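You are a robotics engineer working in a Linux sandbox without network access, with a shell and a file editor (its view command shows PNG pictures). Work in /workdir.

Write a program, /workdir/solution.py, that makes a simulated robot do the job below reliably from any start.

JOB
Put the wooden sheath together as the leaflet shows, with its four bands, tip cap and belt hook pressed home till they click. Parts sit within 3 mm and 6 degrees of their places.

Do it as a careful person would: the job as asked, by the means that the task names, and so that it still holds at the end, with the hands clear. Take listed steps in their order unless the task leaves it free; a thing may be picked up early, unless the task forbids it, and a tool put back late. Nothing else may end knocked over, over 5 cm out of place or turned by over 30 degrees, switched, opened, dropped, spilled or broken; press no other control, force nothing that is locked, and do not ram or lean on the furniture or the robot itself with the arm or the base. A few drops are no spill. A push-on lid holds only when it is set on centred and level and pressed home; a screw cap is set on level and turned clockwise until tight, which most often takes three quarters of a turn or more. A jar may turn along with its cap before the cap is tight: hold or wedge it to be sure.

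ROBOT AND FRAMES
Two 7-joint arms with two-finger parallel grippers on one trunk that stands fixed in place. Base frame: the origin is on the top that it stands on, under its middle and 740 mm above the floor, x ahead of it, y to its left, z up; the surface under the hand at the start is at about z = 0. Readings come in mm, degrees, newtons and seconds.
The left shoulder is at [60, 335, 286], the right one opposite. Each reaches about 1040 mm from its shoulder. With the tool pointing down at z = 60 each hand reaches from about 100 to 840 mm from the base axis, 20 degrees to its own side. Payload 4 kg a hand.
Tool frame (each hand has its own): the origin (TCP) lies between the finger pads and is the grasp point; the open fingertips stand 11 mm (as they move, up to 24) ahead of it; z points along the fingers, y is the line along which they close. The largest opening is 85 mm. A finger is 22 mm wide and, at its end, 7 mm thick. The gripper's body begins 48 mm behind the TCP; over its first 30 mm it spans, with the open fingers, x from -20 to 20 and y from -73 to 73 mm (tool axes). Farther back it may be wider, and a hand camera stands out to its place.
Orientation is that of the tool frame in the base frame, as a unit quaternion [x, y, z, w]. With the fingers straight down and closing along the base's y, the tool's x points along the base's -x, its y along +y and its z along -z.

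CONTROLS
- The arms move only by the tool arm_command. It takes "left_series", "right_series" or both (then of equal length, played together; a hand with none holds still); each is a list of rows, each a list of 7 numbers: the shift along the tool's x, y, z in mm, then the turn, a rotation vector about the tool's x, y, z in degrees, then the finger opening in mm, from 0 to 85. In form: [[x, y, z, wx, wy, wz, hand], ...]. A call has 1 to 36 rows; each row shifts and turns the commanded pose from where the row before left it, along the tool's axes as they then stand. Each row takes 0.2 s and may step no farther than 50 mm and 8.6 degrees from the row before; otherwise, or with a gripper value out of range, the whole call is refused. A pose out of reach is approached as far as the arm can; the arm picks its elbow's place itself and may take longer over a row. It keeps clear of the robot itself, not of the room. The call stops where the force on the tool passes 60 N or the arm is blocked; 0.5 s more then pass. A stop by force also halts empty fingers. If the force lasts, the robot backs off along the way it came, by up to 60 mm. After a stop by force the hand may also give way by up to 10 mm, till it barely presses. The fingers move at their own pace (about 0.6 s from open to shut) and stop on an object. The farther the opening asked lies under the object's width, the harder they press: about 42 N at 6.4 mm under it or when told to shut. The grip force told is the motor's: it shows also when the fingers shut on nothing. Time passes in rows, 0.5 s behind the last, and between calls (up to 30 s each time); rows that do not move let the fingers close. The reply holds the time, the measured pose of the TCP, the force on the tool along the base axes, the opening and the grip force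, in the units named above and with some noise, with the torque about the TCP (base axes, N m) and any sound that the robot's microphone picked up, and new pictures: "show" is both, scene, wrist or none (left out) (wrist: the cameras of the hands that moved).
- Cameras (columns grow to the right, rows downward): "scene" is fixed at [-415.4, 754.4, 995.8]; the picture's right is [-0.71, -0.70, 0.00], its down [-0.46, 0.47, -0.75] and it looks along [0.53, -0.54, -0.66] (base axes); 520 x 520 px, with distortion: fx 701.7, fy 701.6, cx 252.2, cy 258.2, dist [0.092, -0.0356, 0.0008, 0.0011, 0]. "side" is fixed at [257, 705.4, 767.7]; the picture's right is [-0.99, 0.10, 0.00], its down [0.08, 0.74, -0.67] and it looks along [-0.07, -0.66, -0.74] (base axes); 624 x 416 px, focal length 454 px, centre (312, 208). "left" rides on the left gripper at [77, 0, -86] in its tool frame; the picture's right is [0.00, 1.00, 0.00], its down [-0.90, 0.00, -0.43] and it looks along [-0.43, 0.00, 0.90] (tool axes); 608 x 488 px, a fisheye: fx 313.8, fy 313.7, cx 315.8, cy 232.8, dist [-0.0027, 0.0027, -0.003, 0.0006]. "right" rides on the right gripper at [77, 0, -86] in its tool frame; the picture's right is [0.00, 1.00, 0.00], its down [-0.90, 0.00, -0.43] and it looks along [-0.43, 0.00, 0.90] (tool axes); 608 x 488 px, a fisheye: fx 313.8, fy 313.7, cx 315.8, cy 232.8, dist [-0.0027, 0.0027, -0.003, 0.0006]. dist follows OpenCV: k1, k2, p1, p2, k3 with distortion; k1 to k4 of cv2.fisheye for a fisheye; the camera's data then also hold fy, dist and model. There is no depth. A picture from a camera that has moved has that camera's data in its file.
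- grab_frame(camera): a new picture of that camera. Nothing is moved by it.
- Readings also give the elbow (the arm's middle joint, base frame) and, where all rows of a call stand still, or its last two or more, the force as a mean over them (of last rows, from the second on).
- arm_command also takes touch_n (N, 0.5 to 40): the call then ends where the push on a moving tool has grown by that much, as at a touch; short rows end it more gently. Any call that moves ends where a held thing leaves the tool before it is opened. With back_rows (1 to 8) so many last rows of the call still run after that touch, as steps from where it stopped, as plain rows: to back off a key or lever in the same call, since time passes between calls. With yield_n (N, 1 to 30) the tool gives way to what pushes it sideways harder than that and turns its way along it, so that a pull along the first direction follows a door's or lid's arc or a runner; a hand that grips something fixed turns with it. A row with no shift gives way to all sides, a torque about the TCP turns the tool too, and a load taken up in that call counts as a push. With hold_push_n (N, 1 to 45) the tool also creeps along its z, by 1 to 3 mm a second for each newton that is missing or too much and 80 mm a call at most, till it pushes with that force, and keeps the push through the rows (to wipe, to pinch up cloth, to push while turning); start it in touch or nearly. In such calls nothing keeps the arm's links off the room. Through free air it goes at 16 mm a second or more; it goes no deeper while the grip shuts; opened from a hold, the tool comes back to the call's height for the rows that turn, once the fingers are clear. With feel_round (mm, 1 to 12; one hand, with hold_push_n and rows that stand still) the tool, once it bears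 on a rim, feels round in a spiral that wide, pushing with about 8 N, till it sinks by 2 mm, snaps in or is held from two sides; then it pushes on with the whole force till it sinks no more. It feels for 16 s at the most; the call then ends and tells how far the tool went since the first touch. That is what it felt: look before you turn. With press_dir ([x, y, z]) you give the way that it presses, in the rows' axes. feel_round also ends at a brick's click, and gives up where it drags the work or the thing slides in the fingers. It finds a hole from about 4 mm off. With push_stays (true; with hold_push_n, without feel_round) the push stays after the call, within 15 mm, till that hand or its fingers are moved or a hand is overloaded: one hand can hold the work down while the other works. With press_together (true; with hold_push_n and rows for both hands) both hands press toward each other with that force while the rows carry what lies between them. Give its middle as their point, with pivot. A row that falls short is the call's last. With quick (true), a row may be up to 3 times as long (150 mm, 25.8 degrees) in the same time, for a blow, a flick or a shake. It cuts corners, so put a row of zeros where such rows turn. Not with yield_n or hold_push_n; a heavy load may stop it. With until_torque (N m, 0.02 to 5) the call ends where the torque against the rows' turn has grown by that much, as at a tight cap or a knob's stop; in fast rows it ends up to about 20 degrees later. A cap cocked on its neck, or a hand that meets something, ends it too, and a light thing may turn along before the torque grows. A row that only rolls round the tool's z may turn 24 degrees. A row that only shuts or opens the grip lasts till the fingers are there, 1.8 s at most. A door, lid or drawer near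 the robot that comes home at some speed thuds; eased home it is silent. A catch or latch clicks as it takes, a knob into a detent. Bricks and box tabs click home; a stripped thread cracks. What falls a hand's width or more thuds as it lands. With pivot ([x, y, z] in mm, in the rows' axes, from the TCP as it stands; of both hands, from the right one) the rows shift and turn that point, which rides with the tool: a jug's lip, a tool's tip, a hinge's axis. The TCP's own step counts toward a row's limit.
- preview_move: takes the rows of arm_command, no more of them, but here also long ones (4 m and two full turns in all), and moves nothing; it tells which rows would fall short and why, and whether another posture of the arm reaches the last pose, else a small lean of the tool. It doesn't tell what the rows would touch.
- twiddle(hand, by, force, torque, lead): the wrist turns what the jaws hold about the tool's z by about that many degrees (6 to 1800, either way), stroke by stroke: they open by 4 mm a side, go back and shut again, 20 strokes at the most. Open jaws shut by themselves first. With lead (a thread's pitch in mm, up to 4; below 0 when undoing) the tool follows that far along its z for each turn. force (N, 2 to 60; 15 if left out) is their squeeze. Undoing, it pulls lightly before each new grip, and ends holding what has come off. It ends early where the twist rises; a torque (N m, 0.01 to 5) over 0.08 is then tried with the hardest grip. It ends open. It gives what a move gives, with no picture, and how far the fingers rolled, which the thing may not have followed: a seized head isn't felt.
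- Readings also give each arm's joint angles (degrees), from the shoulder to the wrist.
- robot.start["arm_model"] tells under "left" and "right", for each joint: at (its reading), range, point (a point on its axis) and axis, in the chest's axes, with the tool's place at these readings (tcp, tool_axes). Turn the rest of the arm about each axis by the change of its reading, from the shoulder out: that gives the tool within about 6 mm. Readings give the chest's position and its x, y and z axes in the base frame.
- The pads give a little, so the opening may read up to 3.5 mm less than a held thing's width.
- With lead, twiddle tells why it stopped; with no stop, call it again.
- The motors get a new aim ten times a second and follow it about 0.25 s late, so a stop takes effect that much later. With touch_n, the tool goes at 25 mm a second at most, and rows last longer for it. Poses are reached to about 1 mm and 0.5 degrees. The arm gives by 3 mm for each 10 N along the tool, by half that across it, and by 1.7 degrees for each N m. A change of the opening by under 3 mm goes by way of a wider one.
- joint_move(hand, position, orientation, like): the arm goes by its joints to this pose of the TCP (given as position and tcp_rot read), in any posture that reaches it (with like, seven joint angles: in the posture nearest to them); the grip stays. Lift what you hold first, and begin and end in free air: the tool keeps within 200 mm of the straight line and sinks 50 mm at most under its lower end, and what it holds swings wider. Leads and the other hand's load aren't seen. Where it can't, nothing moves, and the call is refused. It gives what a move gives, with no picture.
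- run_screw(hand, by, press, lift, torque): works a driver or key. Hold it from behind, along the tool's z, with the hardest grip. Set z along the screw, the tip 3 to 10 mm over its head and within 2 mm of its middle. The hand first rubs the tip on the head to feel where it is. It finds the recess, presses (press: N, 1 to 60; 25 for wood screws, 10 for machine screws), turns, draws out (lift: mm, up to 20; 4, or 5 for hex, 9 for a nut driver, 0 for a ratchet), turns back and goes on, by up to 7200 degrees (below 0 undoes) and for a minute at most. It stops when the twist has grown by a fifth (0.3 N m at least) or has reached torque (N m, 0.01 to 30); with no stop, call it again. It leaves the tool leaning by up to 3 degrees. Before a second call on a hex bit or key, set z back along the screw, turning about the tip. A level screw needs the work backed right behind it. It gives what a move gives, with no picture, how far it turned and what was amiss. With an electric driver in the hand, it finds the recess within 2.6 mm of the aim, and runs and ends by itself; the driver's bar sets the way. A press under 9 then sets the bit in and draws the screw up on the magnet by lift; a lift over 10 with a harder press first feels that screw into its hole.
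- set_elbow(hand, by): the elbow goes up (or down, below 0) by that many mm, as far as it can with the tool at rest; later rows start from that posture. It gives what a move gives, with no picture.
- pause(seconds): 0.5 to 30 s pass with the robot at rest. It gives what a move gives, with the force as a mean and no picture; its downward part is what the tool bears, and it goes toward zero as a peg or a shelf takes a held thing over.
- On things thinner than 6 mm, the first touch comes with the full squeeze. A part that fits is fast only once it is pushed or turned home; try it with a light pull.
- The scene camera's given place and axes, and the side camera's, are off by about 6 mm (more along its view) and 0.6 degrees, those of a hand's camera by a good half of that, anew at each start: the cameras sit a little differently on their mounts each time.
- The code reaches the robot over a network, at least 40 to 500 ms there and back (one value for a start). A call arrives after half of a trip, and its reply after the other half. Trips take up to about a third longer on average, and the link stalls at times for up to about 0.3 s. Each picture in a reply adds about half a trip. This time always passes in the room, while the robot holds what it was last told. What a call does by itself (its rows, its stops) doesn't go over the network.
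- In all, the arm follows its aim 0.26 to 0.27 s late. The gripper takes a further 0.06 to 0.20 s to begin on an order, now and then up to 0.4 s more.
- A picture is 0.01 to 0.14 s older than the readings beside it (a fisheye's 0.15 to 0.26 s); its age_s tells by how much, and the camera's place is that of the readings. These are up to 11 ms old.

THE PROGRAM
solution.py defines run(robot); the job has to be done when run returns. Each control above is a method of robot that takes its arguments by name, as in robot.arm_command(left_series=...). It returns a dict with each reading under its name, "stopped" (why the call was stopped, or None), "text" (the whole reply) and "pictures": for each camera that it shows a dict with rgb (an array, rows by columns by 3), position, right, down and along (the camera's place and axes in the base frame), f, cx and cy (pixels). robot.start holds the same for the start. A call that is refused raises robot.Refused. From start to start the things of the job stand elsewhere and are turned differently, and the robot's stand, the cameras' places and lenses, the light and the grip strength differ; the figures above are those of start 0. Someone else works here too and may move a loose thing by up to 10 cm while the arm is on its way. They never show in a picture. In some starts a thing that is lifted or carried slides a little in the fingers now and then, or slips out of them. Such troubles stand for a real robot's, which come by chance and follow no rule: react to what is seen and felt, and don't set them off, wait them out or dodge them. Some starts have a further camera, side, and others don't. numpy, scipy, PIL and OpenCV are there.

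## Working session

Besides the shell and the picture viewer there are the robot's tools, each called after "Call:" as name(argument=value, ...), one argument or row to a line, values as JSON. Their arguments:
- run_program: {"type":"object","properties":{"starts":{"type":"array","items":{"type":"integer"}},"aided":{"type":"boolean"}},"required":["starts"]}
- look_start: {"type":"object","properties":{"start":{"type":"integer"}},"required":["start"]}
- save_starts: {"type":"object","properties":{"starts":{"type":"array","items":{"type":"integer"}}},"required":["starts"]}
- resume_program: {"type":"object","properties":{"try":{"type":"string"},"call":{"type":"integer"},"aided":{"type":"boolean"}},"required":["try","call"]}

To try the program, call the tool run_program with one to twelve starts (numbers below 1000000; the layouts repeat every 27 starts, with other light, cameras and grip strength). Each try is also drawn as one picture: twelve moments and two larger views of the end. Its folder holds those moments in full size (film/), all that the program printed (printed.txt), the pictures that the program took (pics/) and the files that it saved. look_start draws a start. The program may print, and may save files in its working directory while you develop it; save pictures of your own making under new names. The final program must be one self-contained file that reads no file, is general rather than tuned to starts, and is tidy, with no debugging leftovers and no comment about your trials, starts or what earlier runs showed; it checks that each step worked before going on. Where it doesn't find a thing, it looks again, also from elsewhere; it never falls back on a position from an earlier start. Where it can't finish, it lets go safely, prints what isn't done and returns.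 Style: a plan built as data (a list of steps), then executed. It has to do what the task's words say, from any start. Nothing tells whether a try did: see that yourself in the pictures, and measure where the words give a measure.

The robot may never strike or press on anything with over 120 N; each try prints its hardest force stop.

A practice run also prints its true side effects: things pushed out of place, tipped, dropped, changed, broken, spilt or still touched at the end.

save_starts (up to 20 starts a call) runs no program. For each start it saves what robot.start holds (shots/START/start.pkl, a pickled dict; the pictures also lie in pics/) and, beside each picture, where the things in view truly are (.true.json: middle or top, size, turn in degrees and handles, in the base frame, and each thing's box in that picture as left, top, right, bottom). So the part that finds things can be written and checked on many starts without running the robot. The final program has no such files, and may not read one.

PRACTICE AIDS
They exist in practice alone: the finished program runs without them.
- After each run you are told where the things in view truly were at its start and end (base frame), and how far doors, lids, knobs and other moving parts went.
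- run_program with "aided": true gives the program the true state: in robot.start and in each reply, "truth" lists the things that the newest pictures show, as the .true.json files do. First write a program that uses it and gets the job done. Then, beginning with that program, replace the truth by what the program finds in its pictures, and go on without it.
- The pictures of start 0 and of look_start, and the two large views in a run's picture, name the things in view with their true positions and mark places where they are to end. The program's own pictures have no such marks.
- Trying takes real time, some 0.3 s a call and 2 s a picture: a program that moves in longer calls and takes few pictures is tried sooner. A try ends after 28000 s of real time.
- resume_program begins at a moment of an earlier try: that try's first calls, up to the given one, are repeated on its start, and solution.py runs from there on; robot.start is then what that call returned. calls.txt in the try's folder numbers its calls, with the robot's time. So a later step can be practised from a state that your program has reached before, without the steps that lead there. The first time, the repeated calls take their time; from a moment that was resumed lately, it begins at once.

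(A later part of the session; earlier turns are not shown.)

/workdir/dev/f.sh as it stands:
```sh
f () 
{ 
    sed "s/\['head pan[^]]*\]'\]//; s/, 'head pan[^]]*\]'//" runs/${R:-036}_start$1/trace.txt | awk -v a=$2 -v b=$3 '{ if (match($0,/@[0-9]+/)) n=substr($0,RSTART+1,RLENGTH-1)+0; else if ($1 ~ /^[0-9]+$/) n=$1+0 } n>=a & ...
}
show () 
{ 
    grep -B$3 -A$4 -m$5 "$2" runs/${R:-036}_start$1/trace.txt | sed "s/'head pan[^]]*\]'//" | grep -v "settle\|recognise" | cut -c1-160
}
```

```bash
cd /workdir; cat src/00_head.py src/50_arms.py src/60_bench.py
```

```text
"""Put the banded sheath together: pegs, front, four bands, tip cap and belt hook.

Lengths are in mm, angles in degrees, forces in N; a pose is a 4 x 4 matrix in the base frame.
The file goes from the bottom up: geometry, the parts' shapes, seeing, the arms, the skills, the plan.
"""
import functools
import itertools
import re
from dataclasses import dataclass, replace

import cv2
import numpy as np
from scipy.optimize import least_squares, linear_sum_assignment
from scipy.spatial import ConvexHull, cKDTree
from scipy.spatial.transform import Rotation


class Trouble(Exception):
    """Something did not go as planned; the step is tried again from a new look."""


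class NoWay(Trouble):
    """A hand has no free way to a pose; another pose may do."""
# ---------------------------------------------------------------- the arms and the room they have

UPPER_ARM, FOREARM, LINK_RADIUS = 421.0, 314.0, 55.0
SPAN = 256.0, 726.0         # how near to the shoulder and how far from it the wrist can be
TWIST_LIMIT = 152.0         # of the two rolling wrist joints together
USUAL_ANGLES = [0, 25, 0, 90, 0, 60, 0]
WIDE_OPEN = 85.0


def tips_ahead(opening):
    """How far the fingertips stand ahead of the TCP."""
    return np.sqrt(3600 - (opening / 2 - 5) ** 2) - 35.9


def grip_pose(point, yaw, lean, width, across=0.0):
    """The tool pose that brings the fingertips' edge, at across mm along the tool's x, to a point."""
    return shift(*point) @ pointing(yaw, lean) @ shift(-across, 0, -tips_ahead(width))


def finger_boxes(opening):
    tip, half = tips_ahead(opening), opening / 2
    one = [((-11, half, tip - 38), (11, half + 7, tip)),
           ((-11, half, tip - 44), (11, half + 13, tip - 6)),
           ((-15, half - 2, tip - 55), (15, half + 31, tip - 40))]
    return one + [((a[0], -b[1], a[2]), (b[0], -a[1], b[2])) for a, b in one]


def body_boxes(opening):
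    half = 62 + 11 * opening / WIDE_OPEN
    return [((-20, -half, -95), (20, half, -48)), ((-56, -20, -122), (-30, 20, -84)),
            ((37, -14, -130), (98, 14, -84)), ((30, -47, -170), (81, 47, -142)),
            ((-37, -37, -240), (37, 37, -100)), ((-48, -48, -355), (48, 48, -240))]


@functools.lru_cache(None)
def hand_skin(opening, closing_to):
    """Points on the fingers, all the way as they close, and points on the rest of the hand."""
    sweep = np.linspace(opening, closing_to, int(np.ceil(abs(opening - closing_to) / 24)) + 1)
    fingers = np.vstack([box_skin(*box, 7.5) for width in sweep for box in finger_boxes(width)])
    fingers = fingers[np.argsort(-fingers[:, 2])]
    fingers = fingers[np.unique((fingers / 3).round(), axis=0, return_index=True)[1]]
    body = np.vstack([box_skin(*box, 20 if box[0][2] > -150 else 40) for box in body_boxes(opening)])
    return fingers, body


def shoulder_of(side):
    return np.array([60.0, 335.0 * side, 286.0])


def elbow_of(side, tools, swivel):
    """Where the elbow is when it is swung outward by swivel degrees from its highest place."""
    line = wrist_of(tools) - shoulder_of(side)
    span, way = norm(line)[..., None], unit(line)
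    level = unit(np.cross(UP, way))
    out = np.cross(way, level) * np.cos(np.radians(swivel)) + side * level * np.sin(np.radians(swivel))
    along = (UPPER_ARM ** 2 - FOREARM ** 2 + span ** 2) / (2 * span)
    return shoulder_of(side) + way * along + out * np.sqrt(np.maximum(UPPER_ARM ** 2 - along ** 2, 0))


def posture(side, tools):
    """The wrist's distance from the shoulder, its bend and its twist."""
    wrist, ahead = wrist_of(tools), tools[..., :3, 2]
    forearm = unit(wrist - elbow_of(side, tools, 0))
    level = unit(np.cross(UP, wrist - shoulder_of(side)))
    carried = level - (dot(level, ahead) / (1 + dot(forearm, ahead)))[..., None] * (forearm + ahead)
    twist = np.arctan2(dot(carried, tools[..., :3, 0]), -dot(carried, tools[..., :3, 1]))
    bend = np.arccos(np.clip(dot(forearm, ahead), -1, 1))
    return norm(wrist - shoulder_of(side)), np.degrees(bend), np.degrees(twist)


def upper_arm_rise(side, tools):
    """The upper arm's angle above the level; near 90 the shoulder's joints line up and the elbow swings about."""
    line, upper = wrist_of(tools) - shoulder_of(side), elbow_of(side, tools, 0) - shoulder_of(side)
    return np.degrees(np.arctan2(upper[..., 2], dot(upper[..., :2], unit(line[..., :2]))))


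def strain(side, tools):
    """Near 0 where the arm is at ease, growing toward its limits."""
    span, bend, twist = posture(side, tools)
    return (np.maximum(0, SPAN[0] + 40 - span) / 40 + np.maximum(0, span - SPAN[1] + 40) / 40
            + np.maximum(0, 20 - bend) / 20 + (twist / TWIST_LIMIT) ** 4)


def own_stand():
    """The post in the robot's middle and the two arms' columns."""
    post = [prism(circle(50), 0, 50), corners((-110, -30, 0), (70, 30, 110)), prism(circle(22) - (3, 0), 0, 220), prism(circle(30) - (45, 0), 0, 900)]
    return post + [prism(circle(52) + (60, 335 * side), 0, 360) for side in (1, -1)]


class Room:
    """The heights of all that stands on the table, and the wall behind it."""

    CORNER, SIZE, MARGINS = np.array([-250.0, -750.0]), 1500, (1.5, 8.0)

    def __init__(self, solids, wall):
        self.wall_normal, self.wall_distance = wall
        self.heights = np.zeros((2, self.SIZE, self.SIZE), np.float32)
        for solid in sorted(solids + own_stand(), key=lambda s: s[:, 2].max()):
            for heights, margin in zip(self.heights, self.MARGINS):
                grown = (solid[:, None, :2] + circle(margin, 8)).reshape(-1, 2) - self.CORNER
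                outline = cv2.convexHull((grown[:, ::-1] * 8).round().astype(np.int32))
                cv2.fillConvexPoly(heights, outline, float(solid[:, 2].max()), shift=3)

    def gap(self, points, wide=True):
        """How far each set of points stays above everything."""
        cells = np.clip(points[..., :2] - self.CORNER + 0.5, 0, self.SIZE - 1).astype(np.int32)
        return (points[..., 2] - self.heights[int(wide)][cells[..., 0], cells[..., 1]]).min(-1)

    def wall_gap(self, points):
        return self.wall_distance - points @ self.wall_normal

    def in_reach(self, side, tools):
        span, bend, twist = posture(side, tools)
        behind_post = (wrist_of(tools)[..., 0] < 45) & (side * wrist_of(tools)[..., 1] < 0)
        return ((span > SPAN[0]) & (span < SPAN[1]) & (bend < 108) & (np.abs(twist) < TWIST_LIMIT) & ~behind_post
                & (upper_arm_rise(side, tools) < 78) & (self.wall_gap(elbow_of(side, tools, 22)) > LINK_RADIUS))

    def hand_gaps(self, tools, opening, closing_to):
        """The fingers' height above things with the narrow and the wide margin, and the body's."""
        fingers, body = (placed(tools, skin) for skin in hand_skin(round(opening), round(closing_to)))
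        free = np.minimum(self.wall_gap(body).min(-1), self.wall_gap(fingers).min(-1)) > 15
        return self.gap(fingers, wide=False), self.gap(fingers), np.where(free, self.gap(body), -1.0)


def link_line(a, b, count=8):
    return a[..., None, :] + (b - a)[..., None, :] * np.linspace(0, 1, count)[:, None]


class Arm:
    """Another arm as an obstacle."""

    def __init__(self, side, tool, opening, elbow=None):
        elbow = elbow_of(side, tool, 15) if elbow is None else elbow
        self.hand = cKDTree(placed(tool, np.vstack(hand_skin(round(opening), round(opening)))))
        self.links = cKDTree(np.vstack([link_line(shoulder_of(side), elbow, 16), link_line(elbow, wrist_of(tool), 12)]))

    def gap(self, side, tools, opening):
        """How near an arm with these tool poses comes to this one."""
        def nearest(tree, points):
            return np.minimum(tree.query(points, distance_upper_bound=200)[0].min(-1), 200)

        fingers, body = hand_skin(round(opening), round(opening))
        skin = placed(tools, np.vstack([fingers[::6], body[::2]]))
        elbows = elbow_of(side, tools, 15)
        links = np.concatenate([link_line(shoulder_of(side), elbows), link_line(elbows, wrist_of(tools))], -2)
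        return np.min([nearest(self.hand, skin), nearest(self.links, skin) - LINK_RADIUS,
                       nearest(self.hand, links) - LINK_RADIUS, nearest(self.links, links) - 2 * LINK_RADIUS], 0)


def sketch_ways(side, start, goal):
    """Ways from one tool pose to another, as stances: up, across and down. The lowest and straightest come first."""
    first, last = to_stance(start), to_stance(goal)
    short = wrap(last[3] - first[3])
    chance = np.random.default_rng(0)
    detours = [None, (400, 60 * side, 0.5), (420, 260 * side, 0.5), (540, 0, 0.5), (330, -100 * side, 0.5), (290, 570 * side, 0.3)]
    detours += [(chance.uniform(200, 600), side * chance.uniform(-200, 450), chance.uniform()) for _ in range(25)]
    for detour in detours:
        for level, swing in itertools.product((0, 75, 110, 160, 230, 310, 380), (short, short - 360 * np.sign(short))):
            end = np.r_[last[:3], first[3] + swing, last[4:]]
            across = [np.r_[s[:2], max(s[2], level), s[3:]] for s in (first, end)]
            if detour:
                part_way = across[0] + (across[1] - across[0]) * detour[2]
                across.insert(1, np.r_[detour[:2], part_way[2:4], 0, 0])
            if level == 0 or level > min(first[2], last[2]):
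                yield [first, *across, end]


def free_ways(room, other, side, start, goal, opening, load=None, headroom=18.0):
    """Those of the ways on which the arm stays in its range and clear of everything."""
    at_start, at_goal = other.gap(side, np.array([start, goal]), opening)
    arm_gap = min(at_start - 4, max(at_goal - 4, 4), 25)
    for way in sketch_ways(side, start, goal):
        whole = np.vstack([[start], blend(way, 25, 8)])
        span, bend, twist = posture(side, whole)
        elbow_gap, rise = room.wall_gap(elbow_of(side, whole, 22)), upper_arm_rise(side, whole)
        limits = [(np.abs(twist), TWIST_LIMIT + 8), (-span, 4 - SPAN[0]), (span, SPAN[1] + 4), (bend, 112),
                  (-elbow_gap, -LINK_RADIUS), (rise, 83)]
        if np.abs(np.diff(twist)).max() > 90 or any(value.max() > max(limit, value[0] + 3) for value, limit in limits):
            continue
        high = blend([way[1], *way[1:-1]], 14, 5)
        _, fingers, body = room.hand_gaps(high, opening, opening)
        if fingers.min() < headroom or body.min() < headroom / 2:
            continue
        if load is not None and room.gap(placed(high, load)).min() < headroom / 2:
            continue
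        if other.gap(side, whole, opening).min() > arm_gap:
            yield way


# ---------------------------------------------------------------- driving the robot

class Hand:
    """One hand: its readings, its moves and its pictures."""

    def __init__(self, rig, name, side):
        self.rig, self.name, self.side = rig, name, side
        self.opening = WIDE_OPEN
        self.mount = inverse(self.tool) @ View(rig.reply["pictures"][name]).pose      # the camera in the tool's frame
        self.load = None                        # the thing in the fingers
        self.grasp, self.gripped = None, 0.0    # how they took it, and how wide it was then

    def reading(self, what):
        return np.array(self.rig.reply[f"{self.name}_{what}"], float)

    @property
    def tool(self):
        pose = shift(*self.reading("position"))
        pose[:3, :3] = Rotation.from_quat(self.reading("tcp_rot")).as_matrix()
        return pose

    pose = tool

    @property
    def width(self):
        return float(self.reading("gripper_width"))

    @property
    def other(self):
        return next(hand for hand in self.rig.hands if hand is not self)

    def has_load(self):
        return self.load is not None and self.width > self.gripped - 2.5

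    def as_obstacle(self):
        return Arm(self.side, self.tool, self.width, self.reading("elbow"))

    def rows(self, tools):
        steps = inverse(np.vstack([[self.tool], tools[:-1]])) @ tools
        return [[*map(float, to_six(step)), float(self.opening)] for step in steps]

    def line_to(self, goal, step=25.0):
        first, last = to_stance(self.tool), to_stance(goal)
        last[3] = first[3] + wrap(last[3] - first[3])
        return blend([first, last], step, 6)

    def move(self, goal, step=25.0, **how):
        """Go straight to a tool pose; tells whether the move was stopped."""
        return self.rig.play({self: self.line_to(goal, step)}, **how)

    def rise(self, by, step=25.0, **how):
        return self.move(shift(z=by) @ self.tool, step, **how)

    def settle(self, goal, within=0.4, step=25.0):
        """Go to a tool pose and take out what is left of the error; the arm's joints stick a little, so it may take some goes."""
        aim = goal
        for attempt in range(8):
            if self.move(aim, step, still=1):
                raise Trouble(f"the {self.name} hand was stopped")
            error = to_six(inverse(self.tool) @ goal)
            if norm(error[:3] * (1, 1, 0.6)) < within + 0.07 * attempt and norm(error[3:]) < 0.6:
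                return
            aim = self.tool @ from_six(0.7 * error)
        if norm(error[:3]) > 2.5:
            raise Trouble(f"the {self.name} hand fell short of its aim")

    def ease(self):
        """Give way to what pushes on the hand, till hardly any force is left."""
        self.move(self.tool, still=2)
        for _ in range(4):
            force = self.reading("mean force")
            if norm(force) < 1.6:
                return
            self.move(shift(*0.6 * force) @ self.tool, 1.0, still=3)

    def grip(self, *openings):
        """Bring the fingers to some openings, one after the other."""
        self.opening = openings[-1]
        self.rig.send({self: [[0.0] * 6 + [float(opening)] for opening in np.repeat([*openings, self.opening], 2)]})

    def is_wound(self):
        """Whether the shoulder or the wrist has flipped over, which leaves the arm little room to move."""
        angles = self.reading("joint angles")
        return angles[1] < -5 or np.abs(angles[[0, 2, 4]]).max() > 125

    def swing_to(self, tool):
        """Go to a tool pose by the joints, into the arm's usual posture."""
        self.rig.take(self.rig.robot.joint_move(hand=self.name, position=tool[:3, 3].tolist(), like=USUAL_ANGLES,
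                                                orientation=Rotation.from_matrix(tool[:3, :3]).as_quat().tolist()))

    def can_follow(self, way):
        tools = blend(way, 60, 20)
        tools = tools[np.unique(np.linspace(0, len(tools) - 1, 36).round().astype(int))]
        return "fall short" not in self.rig.robot.preview_move(**{f"{self.name}_series": self.rows(tools)})["text"]

    def follow(self, way, room):
        """Drive along a way, in legs between which the elbow is kept up and off the wall; tells if it arrived."""
        tools = blend(way, 28 if self.load else 45, 8)
        leg = 6 if room.wall_gap(shoulder_of(self.side)) < 250 else 14
        for i in range(0, len(tools), leg):
            if self.rig.play({self: tools[i:i + leg]}, still=int(i + leg >= len(tools))):
                raise Trouble(f"the {self.name} arm was stopped on its way")
            self.tuck_elbow(room)
            if norm(self.tool[:3, 3] - tools[i:i + leg][-1, :3, 3]) > 8:
                return False
        return True

    def tuck_elbow(self, room):
        elbow = self.reading("elbow")
        below = elbow_of(self.side, self.tool, 0)[2] - elbow[2]
        if below > (10 if room.wall_gap(elbow) < LINK_RADIUS + 70 else 40):
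            self.rig.take(self.rig.robot.set_elbow(hand=self.name, by=float(below)))

    def picture(self):
        return View(self.rig.robot.grab_frame(camera=self.name)["pictures"][self.name], self)


class Rig:
    """The robot: both hands, its newest readings and what it has heard."""

    def __init__(self, robot):
        self.robot, self.reply = robot, robot.start
        self.clicks = self.pops = 0         # how often a part was heard to snap home, and to come loose
        self.hands = Hand(self, "left", 1), Hand(self, "right", -1)

    def take(self, reply):
        self.reply = reply
        heard = " ".join(re.findall(r"heard:(.*)", reply["text"]))
        self.clicks, self.pops = self.clicks + heard.count("snap"), self.pops + heard.count("pop")
        return reply["stopped"]

    def send(self, rows, **how):
        """Run some hands' rows, together; tells why they were stopped, if they were."""
        for i in range(0, max(map(len, rows.values())), 36):
            stopped = self.take(self.robot.arm_command(**{f"{hand.name}_series": rows[hand][i:i + 36] for hand in rows}, **how))
            if stopped:
                return stopped
        return None

    def play(self, ways, still=0, **how):
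        """Move hands through tool poses, and then hold them still for some rows."""
        return self.send({hand: hand.rows(tools) + [[0.0] * 6 + [float(hand.opening)]] * still for hand, tools in ways.items()}, **how)
# ---------------------------------------------------------------- the bench: what is where, and getting there

CAMERA_AT = np.array([77.0, 0.0, -86.0])                # in the tool's frame
GAZE = np.array([-np.sin(0.27), 0.0, np.cos(0.27)])     # the middle of what the fingers leave free
YAWS = np.arange(-180, 180, 15.0)
HOVER = 45.0                                            # how far over a grasp the hand waits and looks


class Bench:
    """The robot at its table, and what it knows of the things there."""

    def __init__(self, robot):
        self.rig = Rig(robot)
        self.hands = self.rig.hands
        self.active = self.hands[0]
        self.body, self.front, self.hook = Thing(BACK), Thing(FRONT), Thing(HOOK)
        self.pegs = [Thing(PEG) for _ in HOLES]
        self.brass = [Thing(shape) for shape in (*BANDS, CAP)]
        self.leaflet, self.plate = Thing(LEAFLET), Thing(PLATE)
        self.things = [self.body, self.front, self.hook, *self.pegs, *self.brass, self.plate]
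        self.wall, self.parks, self.parked_arms = None, {}, {}
        self.setbacks = []          # hands and tool poses that led to trouble, each with what it costs to try again
        self.cornered = set()       # hands that found no way out of where they are
        self.blocked = None         # a thing that the fingers could not get at
        self.doubted = []           # things that are looked for anew, though they are likely to be where they were
        self.hunches = []           # scores and things for what was studied but not recognised
        self.glances = itertools.cycle((0, 20, -20))        # so that a second look at the pegs is not the same as the first
        self.surveyed = self.stand_chosen = self.squared = self.inspected = False

    def known(self, without=None):
        """The things whose place is known, less one thing or hand and all that moves with it."""
        gone = [without or self] + [thing for thing in self.things if thing.lost]
        return [thing for thing in self.things if not any(map(thing.moves_with, gone))]

    def loose(self):
        return [thing for thing in self.known() if not thing.carrier and thing is not self.plate]

    def hears_fast(self, part, clicks):
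        """Whether a part has clicked: since there were so many clicks, or before that with no other part to account for it."""
        others = sum(other.clicked for other in self.things if other is not part)
        return self.rig.clicks > clicks or self.rig.clicks - self.rig.pops > others

    def room(self, without=None, graze=0.0, bare=False):
        """What the hands have to keep clear of, if bare only what stays; the plate is fixed, so they may be let graze it by some mm."""
        things = [thing for thing in self.known(without) if thing is self.plate or not bare]
        solids = [solid - graze * UP * (thing is self.plate) for thing in things for solid in thing.solids()]
        return Room(solids + [placed(self.leaflet.pose, solid) for solid in LEAFLET_SOLIDS], self.wall)

    def note_leaflet(self, pose):
        """The leaflet stands before the wall, which runs along the table; the hands wait clear of both."""
        self.leaflet.pose = pose
        normal = turn(z=90 * round(heading(pose) / 90))[:3, 1]
        self.wall = normal, max((placed(pose, LEAFLET_SOLIDS[0]) @ normal).max(), 410.0)
        room = self.room()
        for hand in self.hands:
            wrists = [(490, 420, 0), (450, 540, 0), (470, 150, -60), (460, 110, -60), (440, 60, -60)]
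            tools = np.array([shift(x, y * hand.side, 655) @ pointing(180, lean) @ shift(z=WRIST_TO_TCP) for x, y, lean in wrists])
            free = room.in_reach(hand.side, tools) & (room.hand_gaps(tools, WIDE_OPEN, WIDE_OPEN)[2] > 0)
            self.parks[hand] = tools[free.argmax()]
            self.parked_arms[hand] = Arm(hand.side, self.parks[hand], WIDE_OPEN)

    def free_spot(self, hand):
        """A spot of the table that is in a hand's easy reach and far from the wall."""
        normal = self.wall[0]
        return np.array([330.0, -30 * hand.side, 0]) if abs(normal[0]) > 0.5 else np.array([420.0, -100 * normal[1], 0])

    def travel(self, hand, goal):
        """Bring a hand to a tool pose through free air; tells whether there was a way."""
        room, opening = self.room(hand), hand.width if hand.load else max(hand.width, hand.opening)
        load = [placed(inverse(hand.tool) @ thing.pose, thing.shape.skin) for thing in self.known() if thing.moves_with(hand)]
        ways = free_ways(room, hand.other.as_obstacle(), hand.side, hand.tool, goal, opening, np.vstack(load) if load else None)
        for way in itertools.islice(ways, 0, 18, 3):
            if hand.can_follow(way):
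                return hand.follow(way, room)
        return False

    def park(self, hand):
        if norm(hand.tool[:3, 3] - self.parks[hand][:3, 3]) < 20 or self.travel(hand, self.parks[hand]):
            return
        if not (self.travel(hand.other, self.parks[hand.other]) and self.travel(hand, self.parks[hand])):
            self.cornered.add(hand)
            raise Trouble(f"the {hand.name} hand found no way to its waiting place")

    def go(self, hand, goal):
        """Travel with the other hand out of the way, unless it is at work too."""
        if not hand.other.load:
            self.park(hand.other)
        self.active = hand
        return self.travel(hand, goal)

    def hover(self, hand, tool):
        """Bring a hand over a tool pose; where there is no way, that pose is avoided from then on, and less so the load's grasp."""
        if not self.go(hand, shift(z=HOVER) @ tool):
            self.setbacks.append((hand, tool, 30))
            if hand.load:
                self.setbacks.append((hand, hand.grasp.tool, 2))
            raise NoWay(f"the {hand.name} hand found no free way")

    def unwind(self):
        """Bring an arm that is wound up or cornered back to its usual posture, high over a free spot."""
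        for hand in [hand for hand in self.hands if self.wall and (hand.is_wound() or hand in self.cornered)]:
            tools = [shift(*self.free_spot(hand)[:2], 220) @ pointing(yaw, 0) for yaw in YAWS[::4]]
            tools.sort(key=lambda tool: abs(posture(hand.side, tool)[2]))
            self.cornered.discard(hand)
            if not any(self.go(hand, tool) for tool in tools[:5]):
                hand.rise(max(220 - hand.tool[2, 3], 0))
            hand.swing_to(tools[0])

    def other_arm(self, hand):
        return hand.other.as_obstacle() if hand.other.load else self.parked_arms[hand.other]

    def look(self, target, distance, lean=-15.0, yaw=None, hands=None, headroom=40.0):
        """Take a picture of a point from about this distance, lean and yaw; None if no hand gets there."""
        room, options = self.room(), []
        stances = np.array(list(itertools.product(YAWS, (-45, -30, -15, 0, 15, 30))), float)
        tools = np.array([shift(*target) @ pointing(*stance) for stance in stances]) @ shift(*-(CAMERA_AT + distance * GAZE))
        sight = link_line(placed(tools, CAMERA_AT[None])[:, 0], target + (0, 0, 45), 20)
        for hand in hands or [hand for hand in self.hands if not hand.load]:
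            cost = np.abs(stances[:, 1] - lean) / 15 + strain(hand.side, tools) + 1.2 * (hand is not self.active)
            if yaw is None:
                cost += np.abs(wrap(stances[:, 0] - to_stance(hand.tool)[3])) / 150
            else:
                cost += np.abs(wrap(2 * (stances[:, 0] - yaw[0])) / 2 if yaw[1] else wrap(stances[:, 0] - yaw[0])) / 20
            good = np.flatnonzero(room.in_reach(hand.side, tools) & (room.gap(sight) > 0))
            options += [(cost[i], hand.side, i) for i in good]
        failures = 0
        for _, side, i in sorted(options):
            hand = self.hands[side < 0]
            _, fingers, body = room.hand_gaps(tools[i], WIDE_OPEN, WIDE_OPEN)
            if min(fingers, body) < 20 or tools[i, 2, 3] < headroom + 20 or self.other_arm(hand).gap(side, tools[i], WIDE_OPEN) < 35:
                continue
            hand.opening = WIDE_OPEN
            if self.go(hand, tools[i]):
                return hand.picture()
            failures += 1
            if failures > 4:
                break
        return None
```

```bash
cd /workdir; grep -h "likeness belt hook" runs/041_*/trace.txt | awk '{print $NF}' | sort -n | uniq -c | awk '{printf "%s:%s ", $2, $1}'; echo; grep -h "perched\|follow_hunch\|start_afresh\|nudge\|take_off" runs/041_*/trace.txt | head; source dev/f.sh; R=041; show 194 TROUBLE 3 14 3 | head -80
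```

```text
-0.04:1 0.01:20 0.02:37 0.03:29 0.04:31 0.05:20 0.06:22 0.07:6 0.08:2 0.09:3 0.10:3 0.11:3 0.12:9 0.13:7 0.14:9 0.15:6 0.16:5 0.17:5 0.18:2 0.19:1 0.20:1 0.31:1 0.47:1 0.48:1 0.49:1 0.50:1 0.53:2 0.57:1 0.58:1 0.60:1 0.62:1 0.63:1 0.66:2 0.67:3 0.68:1 0.69:1 0.70:1 0.71:1 0.73:1 0.74:1 0.84:1 0.86:1 0.88:1 0.90:1 0.91:1 
  take_off @661 
      243 r [174.3 290.8  35.6] F [0.7 0.2 0.0] T [ 6  3 -5] w 21.8 touch 
      249 r [185.4  96.1  82.3] F [-0.8  0.7 -0.2] T [-2 -2 -2] w 0.0  ['row 10 (right hand): the held thing left the tool']
  TROUBLE the right arm was stopped on its way @249
  free_hands @249 
== put peg 4 in @254 t=333 cpu=16
    fit#16 confirm back support 0.95 d [ 1.2 -0.3  0.0] [-0.0 -0.0 -0.0] at [226.7  26.5   5.5] -90.21 
    pegs [True, False, True, True]
  take_stock @263 ['peg']
  take @266 peg right lean 0 w6 open 22 cost 0.1 at [171.3 205.1  33.4] yaw -180
    fit#17 confirm peg support 1.00 d [ 0.2 -0.4 -0.0] [ 0.0 -0.0  0.0] at [177.7 205.6   7.8] -180.00 
      270 r [170.9 205.7  47.2] F [-0.4 -0.6  0.3] T [ 1 -5  2] w 21.5 touch 
      272 r [171.3 206.3  35.6] F [ 0.2 -0.3  0.0] T [-2  0  1] w 21.5 touch 
    fit#18 look_in_hand peg support 0.74 d [-0.3  0.0 -0.0] [-0.0 -0.0 -0.0] at [204.3 -42.6  57.4] -149.87 
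    fit#19 confirm back support 0.95 d [0.1 0.5 0.0] [-0.0 -0.0 -0.1] at [227.2  26.4   5.5] -90.29 
--
      528 r [ 295.3 -325.6   26.6] F [-0.2  0.2  0.0] T [-3 -2  2] w 64.6 touch 
      534 r [ 369.4 -190.9  114.5] F [-0.2  0.2  0.0] T [-5  2 -1] w 0.0  ['row 9 (right hand): the held thing left the tool']
  TROUBLE the right arm was stopped on its way @534
  free_hands @534 
== slide band 3 on @539 t=748 cpu=21
  take_stock @545 ['band 3']
    fit#43 confirm sheath support 0.91 d [-1.0  0.1  0.0] [-0.0  0.0 -0.1] at [378.5  16.8  16.5] -90.57 
      likeness belt hook 0.06
      likeness belt hook 0.06
    home [1, 1, 0, 0, 0]    seats [0.0 0.0]
  take @555 band 3 right lean -58 w48 open 64 cost 1.0 at [ 441.7 -207.4   21.8] yaw -104
    fit#44 confirm band 3 support 0.71 d [0.6 0.1 0.0] [-0.0  0.0  0.3] at [ 444.5 -196.0    7.4] 56.77 
      561 r [ 440.1 -205.2   38.0] F [-0.9  0.3  0.0] T [1 1 0] w 64.2 touch 
      565 r [ 441.1 -206.1   24.3] F [-0.6  0.2  0.1] T [ 2  0 -4] w 64.2 touch 
  put_down @570 right lean 32 w48 open 64 cost 0.8 at [ 257.5 -112.8   24.9] yaw -30
--
== put the belt hook in @900 t=1300 cpu=28
  take @900 belt hook left lean 15 w18 open 34 cost 0.3 at [140.7 114.6  36.6] yaw 150
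    fit#70 confirm belt hook support 0.02 d [-17.4  -0.5  -0.0] [-0.0  0.0 -4.6] at [144.9 112.7  13.0] 145.28 
  TROUBLE the belt hook is not where it was @907
  free_hands @907 
== put the belt hook in @911 t=1316 cpu=29
    fit#71 confirm sheath support 0.77 d [-2.7 -1.1  0.0] [ 0.0  0.0 -0.1] at [374.6  22.4  16.5] -91.06 
      likeness belt hook 0.17
      likeness belt hook 0.17
    home [1, 1, 1, 1, 1]    seats [0.0 0.0 0.0 0.0 0.0]
  take_stock @923 ['belt hook']
  take @929 belt hook right lean 0 w18 open 34 cost 0.2 at [162.1  67.7  34.6] yaw 152
    fit#72 confirm belt hook support 0.87 d [ 0.4 -0.9  0.0] [ 0.0 -0.0 -0.1] at [155.1  72.5  13.0] 151.59 
      934 r [163.5  67.4  49.9] F [-0.5  0.3 -0.2] T [-2 -4  1] w 34.4 touch 
      938 r [161.1  68.2  35.5] F [ 0.0  0.0 -0.3] T [-1  0  0] w 34.4 touch 
```

```bash
cd /workdir; cat src/20_shapes.py src/55_holds.py
```

```text
# ---------------------------------------------------------------- the shapes of the things

class Shape:
    """A body made of convex pieces, with points along their edges.

    Pits are the rims of its holes and rests the ways it can lie, the steadiest first. Twins are the turns that leave it
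    fitting the same, looks those that leave it looking the same. If it has a face, that is what shows clear edges.
    """

    def __init__(self, name, colour, pieces, gap=2.0, pits=(), rests=(np.eye(4),), twins=(np.eye(4),), looks=None, face=None):
        self.name, self.colour, self.pieces, self.pits, self.twins, self.looks = name, colour, pieces, pits, twins, looks or twins
        self.points, self.face = np.vstack(pieces), face or self
        self.middle = (self.points.min(0) + self.points.max(0)) / 2
        self.rests = [shift(z=-placed(rest, self.points - self.middle)[:, 2].min()) @ rest @ shift(*-self.middle) for rest in rests]
        self.planes, self.rims, edges, walked = [], [], [], 0.0
        for hull in map(ConvexHull, pieces):
            rows = []
            for face, k in itertools.product(range(len(hull.simplices)), range(3)):
                normals = hull.equations[[face, hull.neighbors[face, k]], :3]
                if face < hull.neighbors[face, k] and normals[0] @ normals[1] < 0.9999:
                    a, b = hull.points[np.delete(hull.simplices[face], k)]
                    rows += [(a + at * unit(b - a), unit(b - a), *normals) for at in np.arange(-walked % gap, norm(b - a), gap)]
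                    walked += norm(b - a)
            self.planes.append(np.unique(hull.equations.round(6), axis=0))
            self.rims.append(np.vstack([hull.points] + [row[0] for row in rows[::3]]))
            edges += rows
        spread = (1, 0.67, 0.33, 0) if colour == "wood" else (1,)      # so that no small thing fits between the points of a broad one
        self.edges, self.skin = np.array(edges), thinned(np.vstack([np.vstack(self.rims) * (1, share, 1) for share in spread]), 4 * gap)

    def crossed(self, eye, ends, far=np.inf):
        """Which lines of sight pass through the body before they have gone far times the way to their ends."""
        hit = np.zeros(len(ends), bool)
        for planes in self.planes:
            rate = (ends - eye) @ planes[:, :3].T + 1e-12
            cut = -(planes[:, :3] @ eye + planes[:, 3]) / rate
            hit |= np.where(rate < 0, cut, 0).max(1) < np.where(rate > 0, cut, far).min(1, initial=far)
        return hit

    def outline(self, eye):
        """Points of the outline seen from a place, and at each the way from the body's colour to the other one."""
        points, ways, one, two = self.edges.transpose(1, 0, 2)
        out = unit(np.cross(ways, points - eye))
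        out *= np.sign(dot(out, one + two))[:, None]
        keep = dot(one, points - eye) * dot(two, points - eye) < 0
        keep[keep] = ~self.crossed(eye, points[keep] + 0.3 * out[keep])
        points, out = [points[keep]], [out[keep]]
        for rim in self.pits:
            across = unit(np.cross(np.roll(rim, -1, 0) - np.roll(rim, 1, 0), rim - eye))
            points.append(rim)
            out.append(across * np.sign(dot(across, rim.mean(0) - rim))[:, None])
        return np.vstack(points), np.vstack(out)


class Thing:
    """A shape that lies somewhere or rides on a carrier, which is a hand or another thing."""

    def __init__(self, shape, pose=None):
        self.shape, self.carrier = shape, None
        self.seat = pose            # its pose in the carrier's frame
        self.lost = pose is None
        self.clicked = False        # whether it has been heard to click home on its carrier
        self.home = False           # whether it is known to be home still
        self.tried = False          # whether that has been tried with the hand
        self.turnings = 0           # how often it was turned round because it did not fit
        self.remedies = 0           # how many were tried because the fingers could not get at it
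        self.misses = 0             # how often in a row the fingers failed to get hold of it

    @property
    def pose(self):
        return self.carrier.pose @ self.seat if self.carrier else self.seat

    @pose.setter
    def pose(self, pose):
        self.seat, self.lost = inverse(self.carrier.pose) @ pose if self.carrier else pose, False

    @property
    def middle(self):
        return placed(self.pose, self.shape.middle)

    def ride(self, carrier):
        pose, self.carrier = self.pose, carrier
        self.pose = pose

    def lose(self):
        """From now on only its last known place is kept, as a hint for the search."""
        self.ride(None)
        self.lost, self.clicked, self.home = True, False, False

    def moves_with(self, other):
        return other in (self, self.carrier) or (isinstance(self.carrier, Thing) and self.carrier.moves_with(other))

    def solids(self):
        return [placed(self.pose, piece) for piece in self.shape.pieces]


def round_pit(x, y, z, radius):
    return np.c_[circle(radius, 16), np.zeros(16)] + (x, y, z)


def square_pit(x, y, z, half_x, half_y):
    steps = np.linspace(-0.75, 0.75, 6)
    rim = [(t, -1) for t in steps] + [(1, t) for t in steps] + [(-t, 1) for t in steps] + [(-1, -t) for t in steps]
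    return np.c_[np.multiply(rim, (half_x, half_y)), np.zeros(len(rim))] + (x, y, z)


def rounded(half_width, half_height, radius):
    """The four corner arcs of a rectangle."""
    angles = np.radians(np.add.outer([0, 90, 180, 270], [0, 30, 60, 90]))
    centres = np.array([(1, 1), (-1, 1), (-1, -1), (1, -1)]) * (half_width - radius, half_height - radius)
    return centres[:, None] + radius * np.stack([np.cos(angles), np.sin(angles)], -1)


def along_x(outline, *xs):
    return np.array([(x, y, z) for y, z in np.reshape(outline, (-1, 2)) for x in xs], float)


def band_pieces(width, height, radius=4.6, wall=0.7, length=14.7):
    outer, inner = rounded(width / 2, height / 2, radius), rounded(width / 2 - wall, height / 2 - wall, radius - wall)
    bends = [np.vstack([outer[k], inner[k, [0, -1]]]) for k in range(4)]
    walls = [np.array([outer[k - 1, -1], inner[k - 1, -1], outer[k, 0], inner[k, 0]]) for k in range(4)]
    return [along_x(outline, -length / 2, length / 2) for outline in bends + walls]


# The sheath's frame: origin in the middle of the mouth's lower edge, x toward the tip, z up.
# Its sections, each by two ends: x, half width, the front's height, and how far along x the rounding goes.
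SECTIONS = np.array([[(0, 29.2, 17.6, 0.8), (70, 28.5, 18.4, 0)], [(70, 27.1, 17.3, 0), (135, 26.2, 16.6, 0)],
                     [(135, 24.8, 15.4, 0), (200, 23.7, 14.6, 0)], [(200, 22.2, 13.6, 0), (260, 21, 12.9, 0)],
                     [(260, 19.6, 11.9, 0), (315, 17.4, 11.1, 0)], [(315, 16.3, 10.1, 0), (335, 13.3, 8.4, -0.55)]])
# The spur's two pieces, by corners: x, y and the way that the rounding goes.
SPUR = [[(0, 20, 0.8, 0), (-7, 41.2, 0.65, -0.2), (-4, 43.7, 0.25, -0.6), (12, 34.2, 0, -1), (12, 20, 0, 0)],
        [(12, 20, 0, 0), (12, 34.2, 0, -1), (29, 28.7, 0, -1), (29, 20, 0, 0)]]
BACK_HEIGHT, SEEN_HEIGHT = 11.0, 10.0       # of the back's inner face: where it is touched, and where it is seen
HOLES = [(35, 20.5), (35, -20.5), (232, 14.8), (232, -14.8)]
SLOT_X, SLOT_Z = 35.2, 18.0


def wood_pieces(bottom, top, radius=0.0):
    """The sheath's outline as convex pieces with rounded upper edges; top(h) is the height where the front's is h."""
    outlines = [[(x, side * w, dx, -side, h) for x, w, h, dx in ends for side in (1, -1)] for ends in SECTIONS]
    pieces = []
    for outline in outlines + [[(*corner, 17.6) for corner in piece] for piece in SPUR]:
        pieces.append(np.array([point for x, y, dx, dy, h in outline for point in [(x, y, bottom)] + [
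            (x + a * radius * dx, y + a * radius * dy, top(h) - b * radius) for a, b in ((0, 1), (0.29, 0.29), (1, 0))]]))
    return pieces


def half_width(x):
    return np.interp(x, *SECTIONS.reshape(-1, 4).T[:2])


BACK = Shape("back", "wood", wood_pieces(0, lambda h: BACK_HEIGHT), face=Shape(
    "inner face", "wood", wood_pieces(SEEN_HEIGHT - 0.1, lambda h: SEEN_HEIGHT), pits=[round_pit(*hole, SEEN_HEIGHT, 3.4) for hole in HOLES]))
FRONT = Shape("front", "wood", wood_pieces(0, lambda h: h, 5), pits=[square_pit(SLOT_X, 0, SLOT_Z, 11.2, 5.5)])
SHEATH = Shape("sheath", "wood", wood_pieces(0, lambda h: h + BACK_HEIGHT, 5), pits=[square_pit(SLOT_X, 0, SLOT_Z + BACK_HEIGHT, 11.2, 5.5)])

HALF_TURNS = [np.eye(4), turn(x=180), turn(y=180), turn(z=180)]
PEG = Shape("peg", "dark", [np.vstack([prism(circle(2.85), -6.6, 6.6), prism(circle(1.7), -7.8, 7.8)])], 0.8,
            rests=[np.eye(4), turn(y=90)], twins=[flip @ turn(z=yaw) for flip in HALF_TURNS[:2] for yaw in range(0, 360, 15)])
PEG_TOP = Shape("peg's upper half", "dark", [np.maximum(PEG.points, (-9, -9, -2))], 0.5)
BANDS = [Shape(f"band {k + 1}", "brass", band_pieces(*size), 1.5, rests=[np.eye(4), turn(y=90), turn(x=90)], looks=HALF_TURNS)
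         for k, size in enumerate([(56.3, 31), (51.7, 29.2), (46.6, 27.6), (41.4, 25.4)])]
CAP_SECTIONS = [(0, 16.6, 11.9), (2.5, 17.4, 11.8), (20, 17.3, 11.2), (27, 15.1, 10.4), (32, 10.3, 8.7), (34.3, 4.7, 4.4)]
CAP = Shape("tip cap", "brass", [np.vstack([along_x(rounded(w, h, min(4.4, 0.8 * h)), x) for x, w, h in CAP_SECTIONS])], 1.2,
            rests=[np.eye(4), turn(y=-90), turn(x=90), turn(y=90), turn(y=55), turn(y=90) @ turn(z=26)], looks=HALF_TURNS[:2])
# The hook from the side, with half its width: tenon, body and overhang. Its origin is where the tenon meets the body.
HOOK_PARTS = [([(-10.9, 0), (-10.9, -7.6), (-10, -8.6), (10, -8.6), (10.9, -7.6), (10.9, 0)], 4.5),
              ([(-16.5, 0), (16.1, 0), (13.5, 8.7), (9.6, 17.4), (-11.5, 16.2), (-16.8, 11.3)], 8.8),
              ([(13.5, 8.7), (29.7, 9.2), (33, 10.8), (30.1, 13.7), (9.6, 17.4)], 8.8)]
HOOK = Shape("belt hook", "dark", [prism(side, -half, half)[:, [0, 2, 1]] for side, half in HOOK_PARTS], 1.2,
             rests=[np.eye(4), turn(x=90), turn(x=-90), turn(x=180), turn(y=40), turn(y=-54), turn(y=-88)])

PLATE = Shape("plate", "wood", [corners((-73, -44, 0), (73, 44, 16))] + [prism(circle(7, 6) + (12, y), 16, 22) for y in (-35, 35)], 4,
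              pits=[round_pit(x, y, 16, 3.7) for x in (-53, -13) for y in (-20, 20)] + [square_pit(42, 0, 16, 5.5, 11.7)])
LEAFLET = Shape("leaflet", "paper", [along_x([(-96, 0), (-94, 0), (45, 265)], -210, 210)], 8)
LEAFLET_SOLIDS = [corners((-220, -104 + 7.05 * i, 0), (220, 106, 13.25 * (i + 1))) for i in range(20)]
# ---------------------------------------------------------------- ways to hold each part

@dataclass(eq=False)
class Hold:
    """Where the tool is in a part's frame, how wide the part is there, and how much less good this is than the best."""
    pose: np.ndarray
    width: float
    cost: float = 0.0
    rough: bool = False         # good for moving the part, but not for fitting it


def low_corner(x, z, yaw, lean, width):
    """The tool pose whose fingertips have their lower corner at this x and z."""
    return grip_pose((x, 0, z), yaw, lean, width, 11 * np.sign(lean))


def centred(x, z, yaw, lean, width):
    """The tool pose whose fingertips have their middle at this x, and their lower corner at this z."""
    return grip_pose((x, 0, z + 11 * abs(np.sin(np.radians(lean)))), yaw, lean, width)


def upright_holds(places, bottom, width, leans=(0, -15, 15, -30, 30)):
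    """Holds across y from above, for some places along x; width tells how wide the part is at each."""
    return [Hold(centred(x + np.cos(np.radians(yaw)) * lean / 10, bottom, yaw, lean, width(x)), width(x), abs(lean) / 30 + abs(x - places[0]) / 60)
            for x in places for yaw in (0, 180) for lean in leans]


def tumbling_holds(frame, half_x, half_z, width):
    """Holds across a box's y, slanted so that it can be taken lying on one side and put down on the next."""
    holds = []
    for quarter, yaw in itertools.product(range(4), (0, 180)):
        long, high = (half_z, half_x) if quarter % 2 else (half_x, half_z)
        inward = (long - 1.5 - 22 * np.cos(np.radians(32))) * np.cos(np.radians(yaw))
        holds.append(Hold(frame @ turn(y=90 * quarter) @ low_corner(inward, 1.5 - high, yaw, 32, width), width, 1.5))
    return holds


def endwise_holds(frame, length, x, z):
    """Holds by a part's two ends, for where there is no room beside it."""
    return [Hold(frame @ turn(z=quarter) @ centred(x, z, yaw, lean, length), length, 3.0, True)
            for quarter in (90, -90) for yaw, lean in ((180, 30), (180, 45), (0, -30), (0, -45))]


def brass_holds(shape, length, width, height):
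    """The first hold is the one for threading: the hand leans toward the sheath's tip, with its camera underneath."""
    middle = shape.middle[0]
    frame = shift(middle)
    holds = ([Hold(frame @ centred(min(5, 15 - middle), 2.2 - height / 2, 180, WORK_LEAN, width), width)]
             + upright_holds([middle, 6][:1 + (shape is CAP)], 3 - height / 2, lambda x: width, ALL_LEANS)
             + tumbling_holds(frame, length / 2, height / 2, width)[:4]
             + tumbling_holds(frame @ turn(x=90), length / 2, width / 2, height)[:4]
             + endwise_holds(frame, length, *((-2, 1.8 - height / 2) if shape is CAP else (width / 2 - 8, height / 2 - 16))))
    every_way = [replace(hold, pose=look @ hold.pose) for look in shape.looks for hold in holds]
    return [every_way[i] for i in sorted(np.unique([hold.pose.round(2) + 0.0 for hold in every_way], axis=0, return_index=True)[1])]


def peg_holds():
    """For a standing peg, also hard by a wall; for one that lies and is to be stood up; and for one that lies and is only to be moved."""
    lying = turn(y=-90)
    by_the_edge = [grip_pose((0, 0, 1.5), 0, 0, 6, across) for across in (8.5, -8.5)]
    return ([Hold(grip_pose((0, 0, 1.5), 0, 0, 6, 6.5), 6)]
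            + [Hold(low_corner(-np.sign(lean) * inward, z, 0, lean, 6), 6, abs(lean) / 25 + 0.5 * (lean < 0) + (size > 30) + z - 0.6)
               for size, inward, z in ((15, 4.0, 0.6), (30, 2.5, 0.6), (45, 0.0, 0.6), (45, 0.0, 3.0)) for lean in (size, -size)]
            + [Hold(pose, 6, 1.0) for pose in by_the_edge]
            + [Hold(shift(z=0.6) @ turn(x=roll) @ shift(z=-1.5) @ pose, 6.5, 6.0, True) for pose in by_the_edge for roll in (30, -30)]
            + [Hold(lying @ low_corner(4.6, -2.4, 0, -60, 6), 6, 1.0), Hold(lying @ centred(5, -2.3, 0, 0, 6), 6, 0.5)]
            + [Hold(lying @ low_corner(-lean / 20, -2.4, 0, lean, 6), 6, 2.0) for lean in (-30, 30)])


def wood_width(x):
    return 2 * half_width(x)


WORK_LEAN = 25.0
ALL_LEANS = 0, -15, 15, -30, 30, -45, 45, -60
HOLDS = {
    PEG: peg_holds(),
    BACK: upright_holds([150, 118], 1.5, wood_width),
    FRONT: (upright_holds([150, 118, 180], 3.0, wood_width)
            + [replace(hold, cost=hold.cost + 3, rough=True) for hold in upright_holds([150, 118], 6.5, wood_width, (0, -20, 20))]),
    SHEATH: upright_holds([115, 166], 1.5, wood_width),
    CAP: brass_holds(CAP, 35, 36, 25),
    HOOK: (upright_holds([0], 2.0, lambda x: 18, ALL_LEANS) + tumbling_holds(shift(*HOOK.middle) @ turn(z=90), 8.8, 13, 49.6)
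           + endwise_holds(shift(*HOOK.middle), 49.6, -2, -10)
           + [Hold(centred(x, 6.0, yaw, -60, 18), 18, 4.0, True) for x, yaw in ((13, 0), (-8, 180))]),
    **{band: brass_holds(band, 15, *size) for band, size in zip(BANDS, [(58, 32), (53, 30), (48, 28), (43, 26.5)])},
}
```

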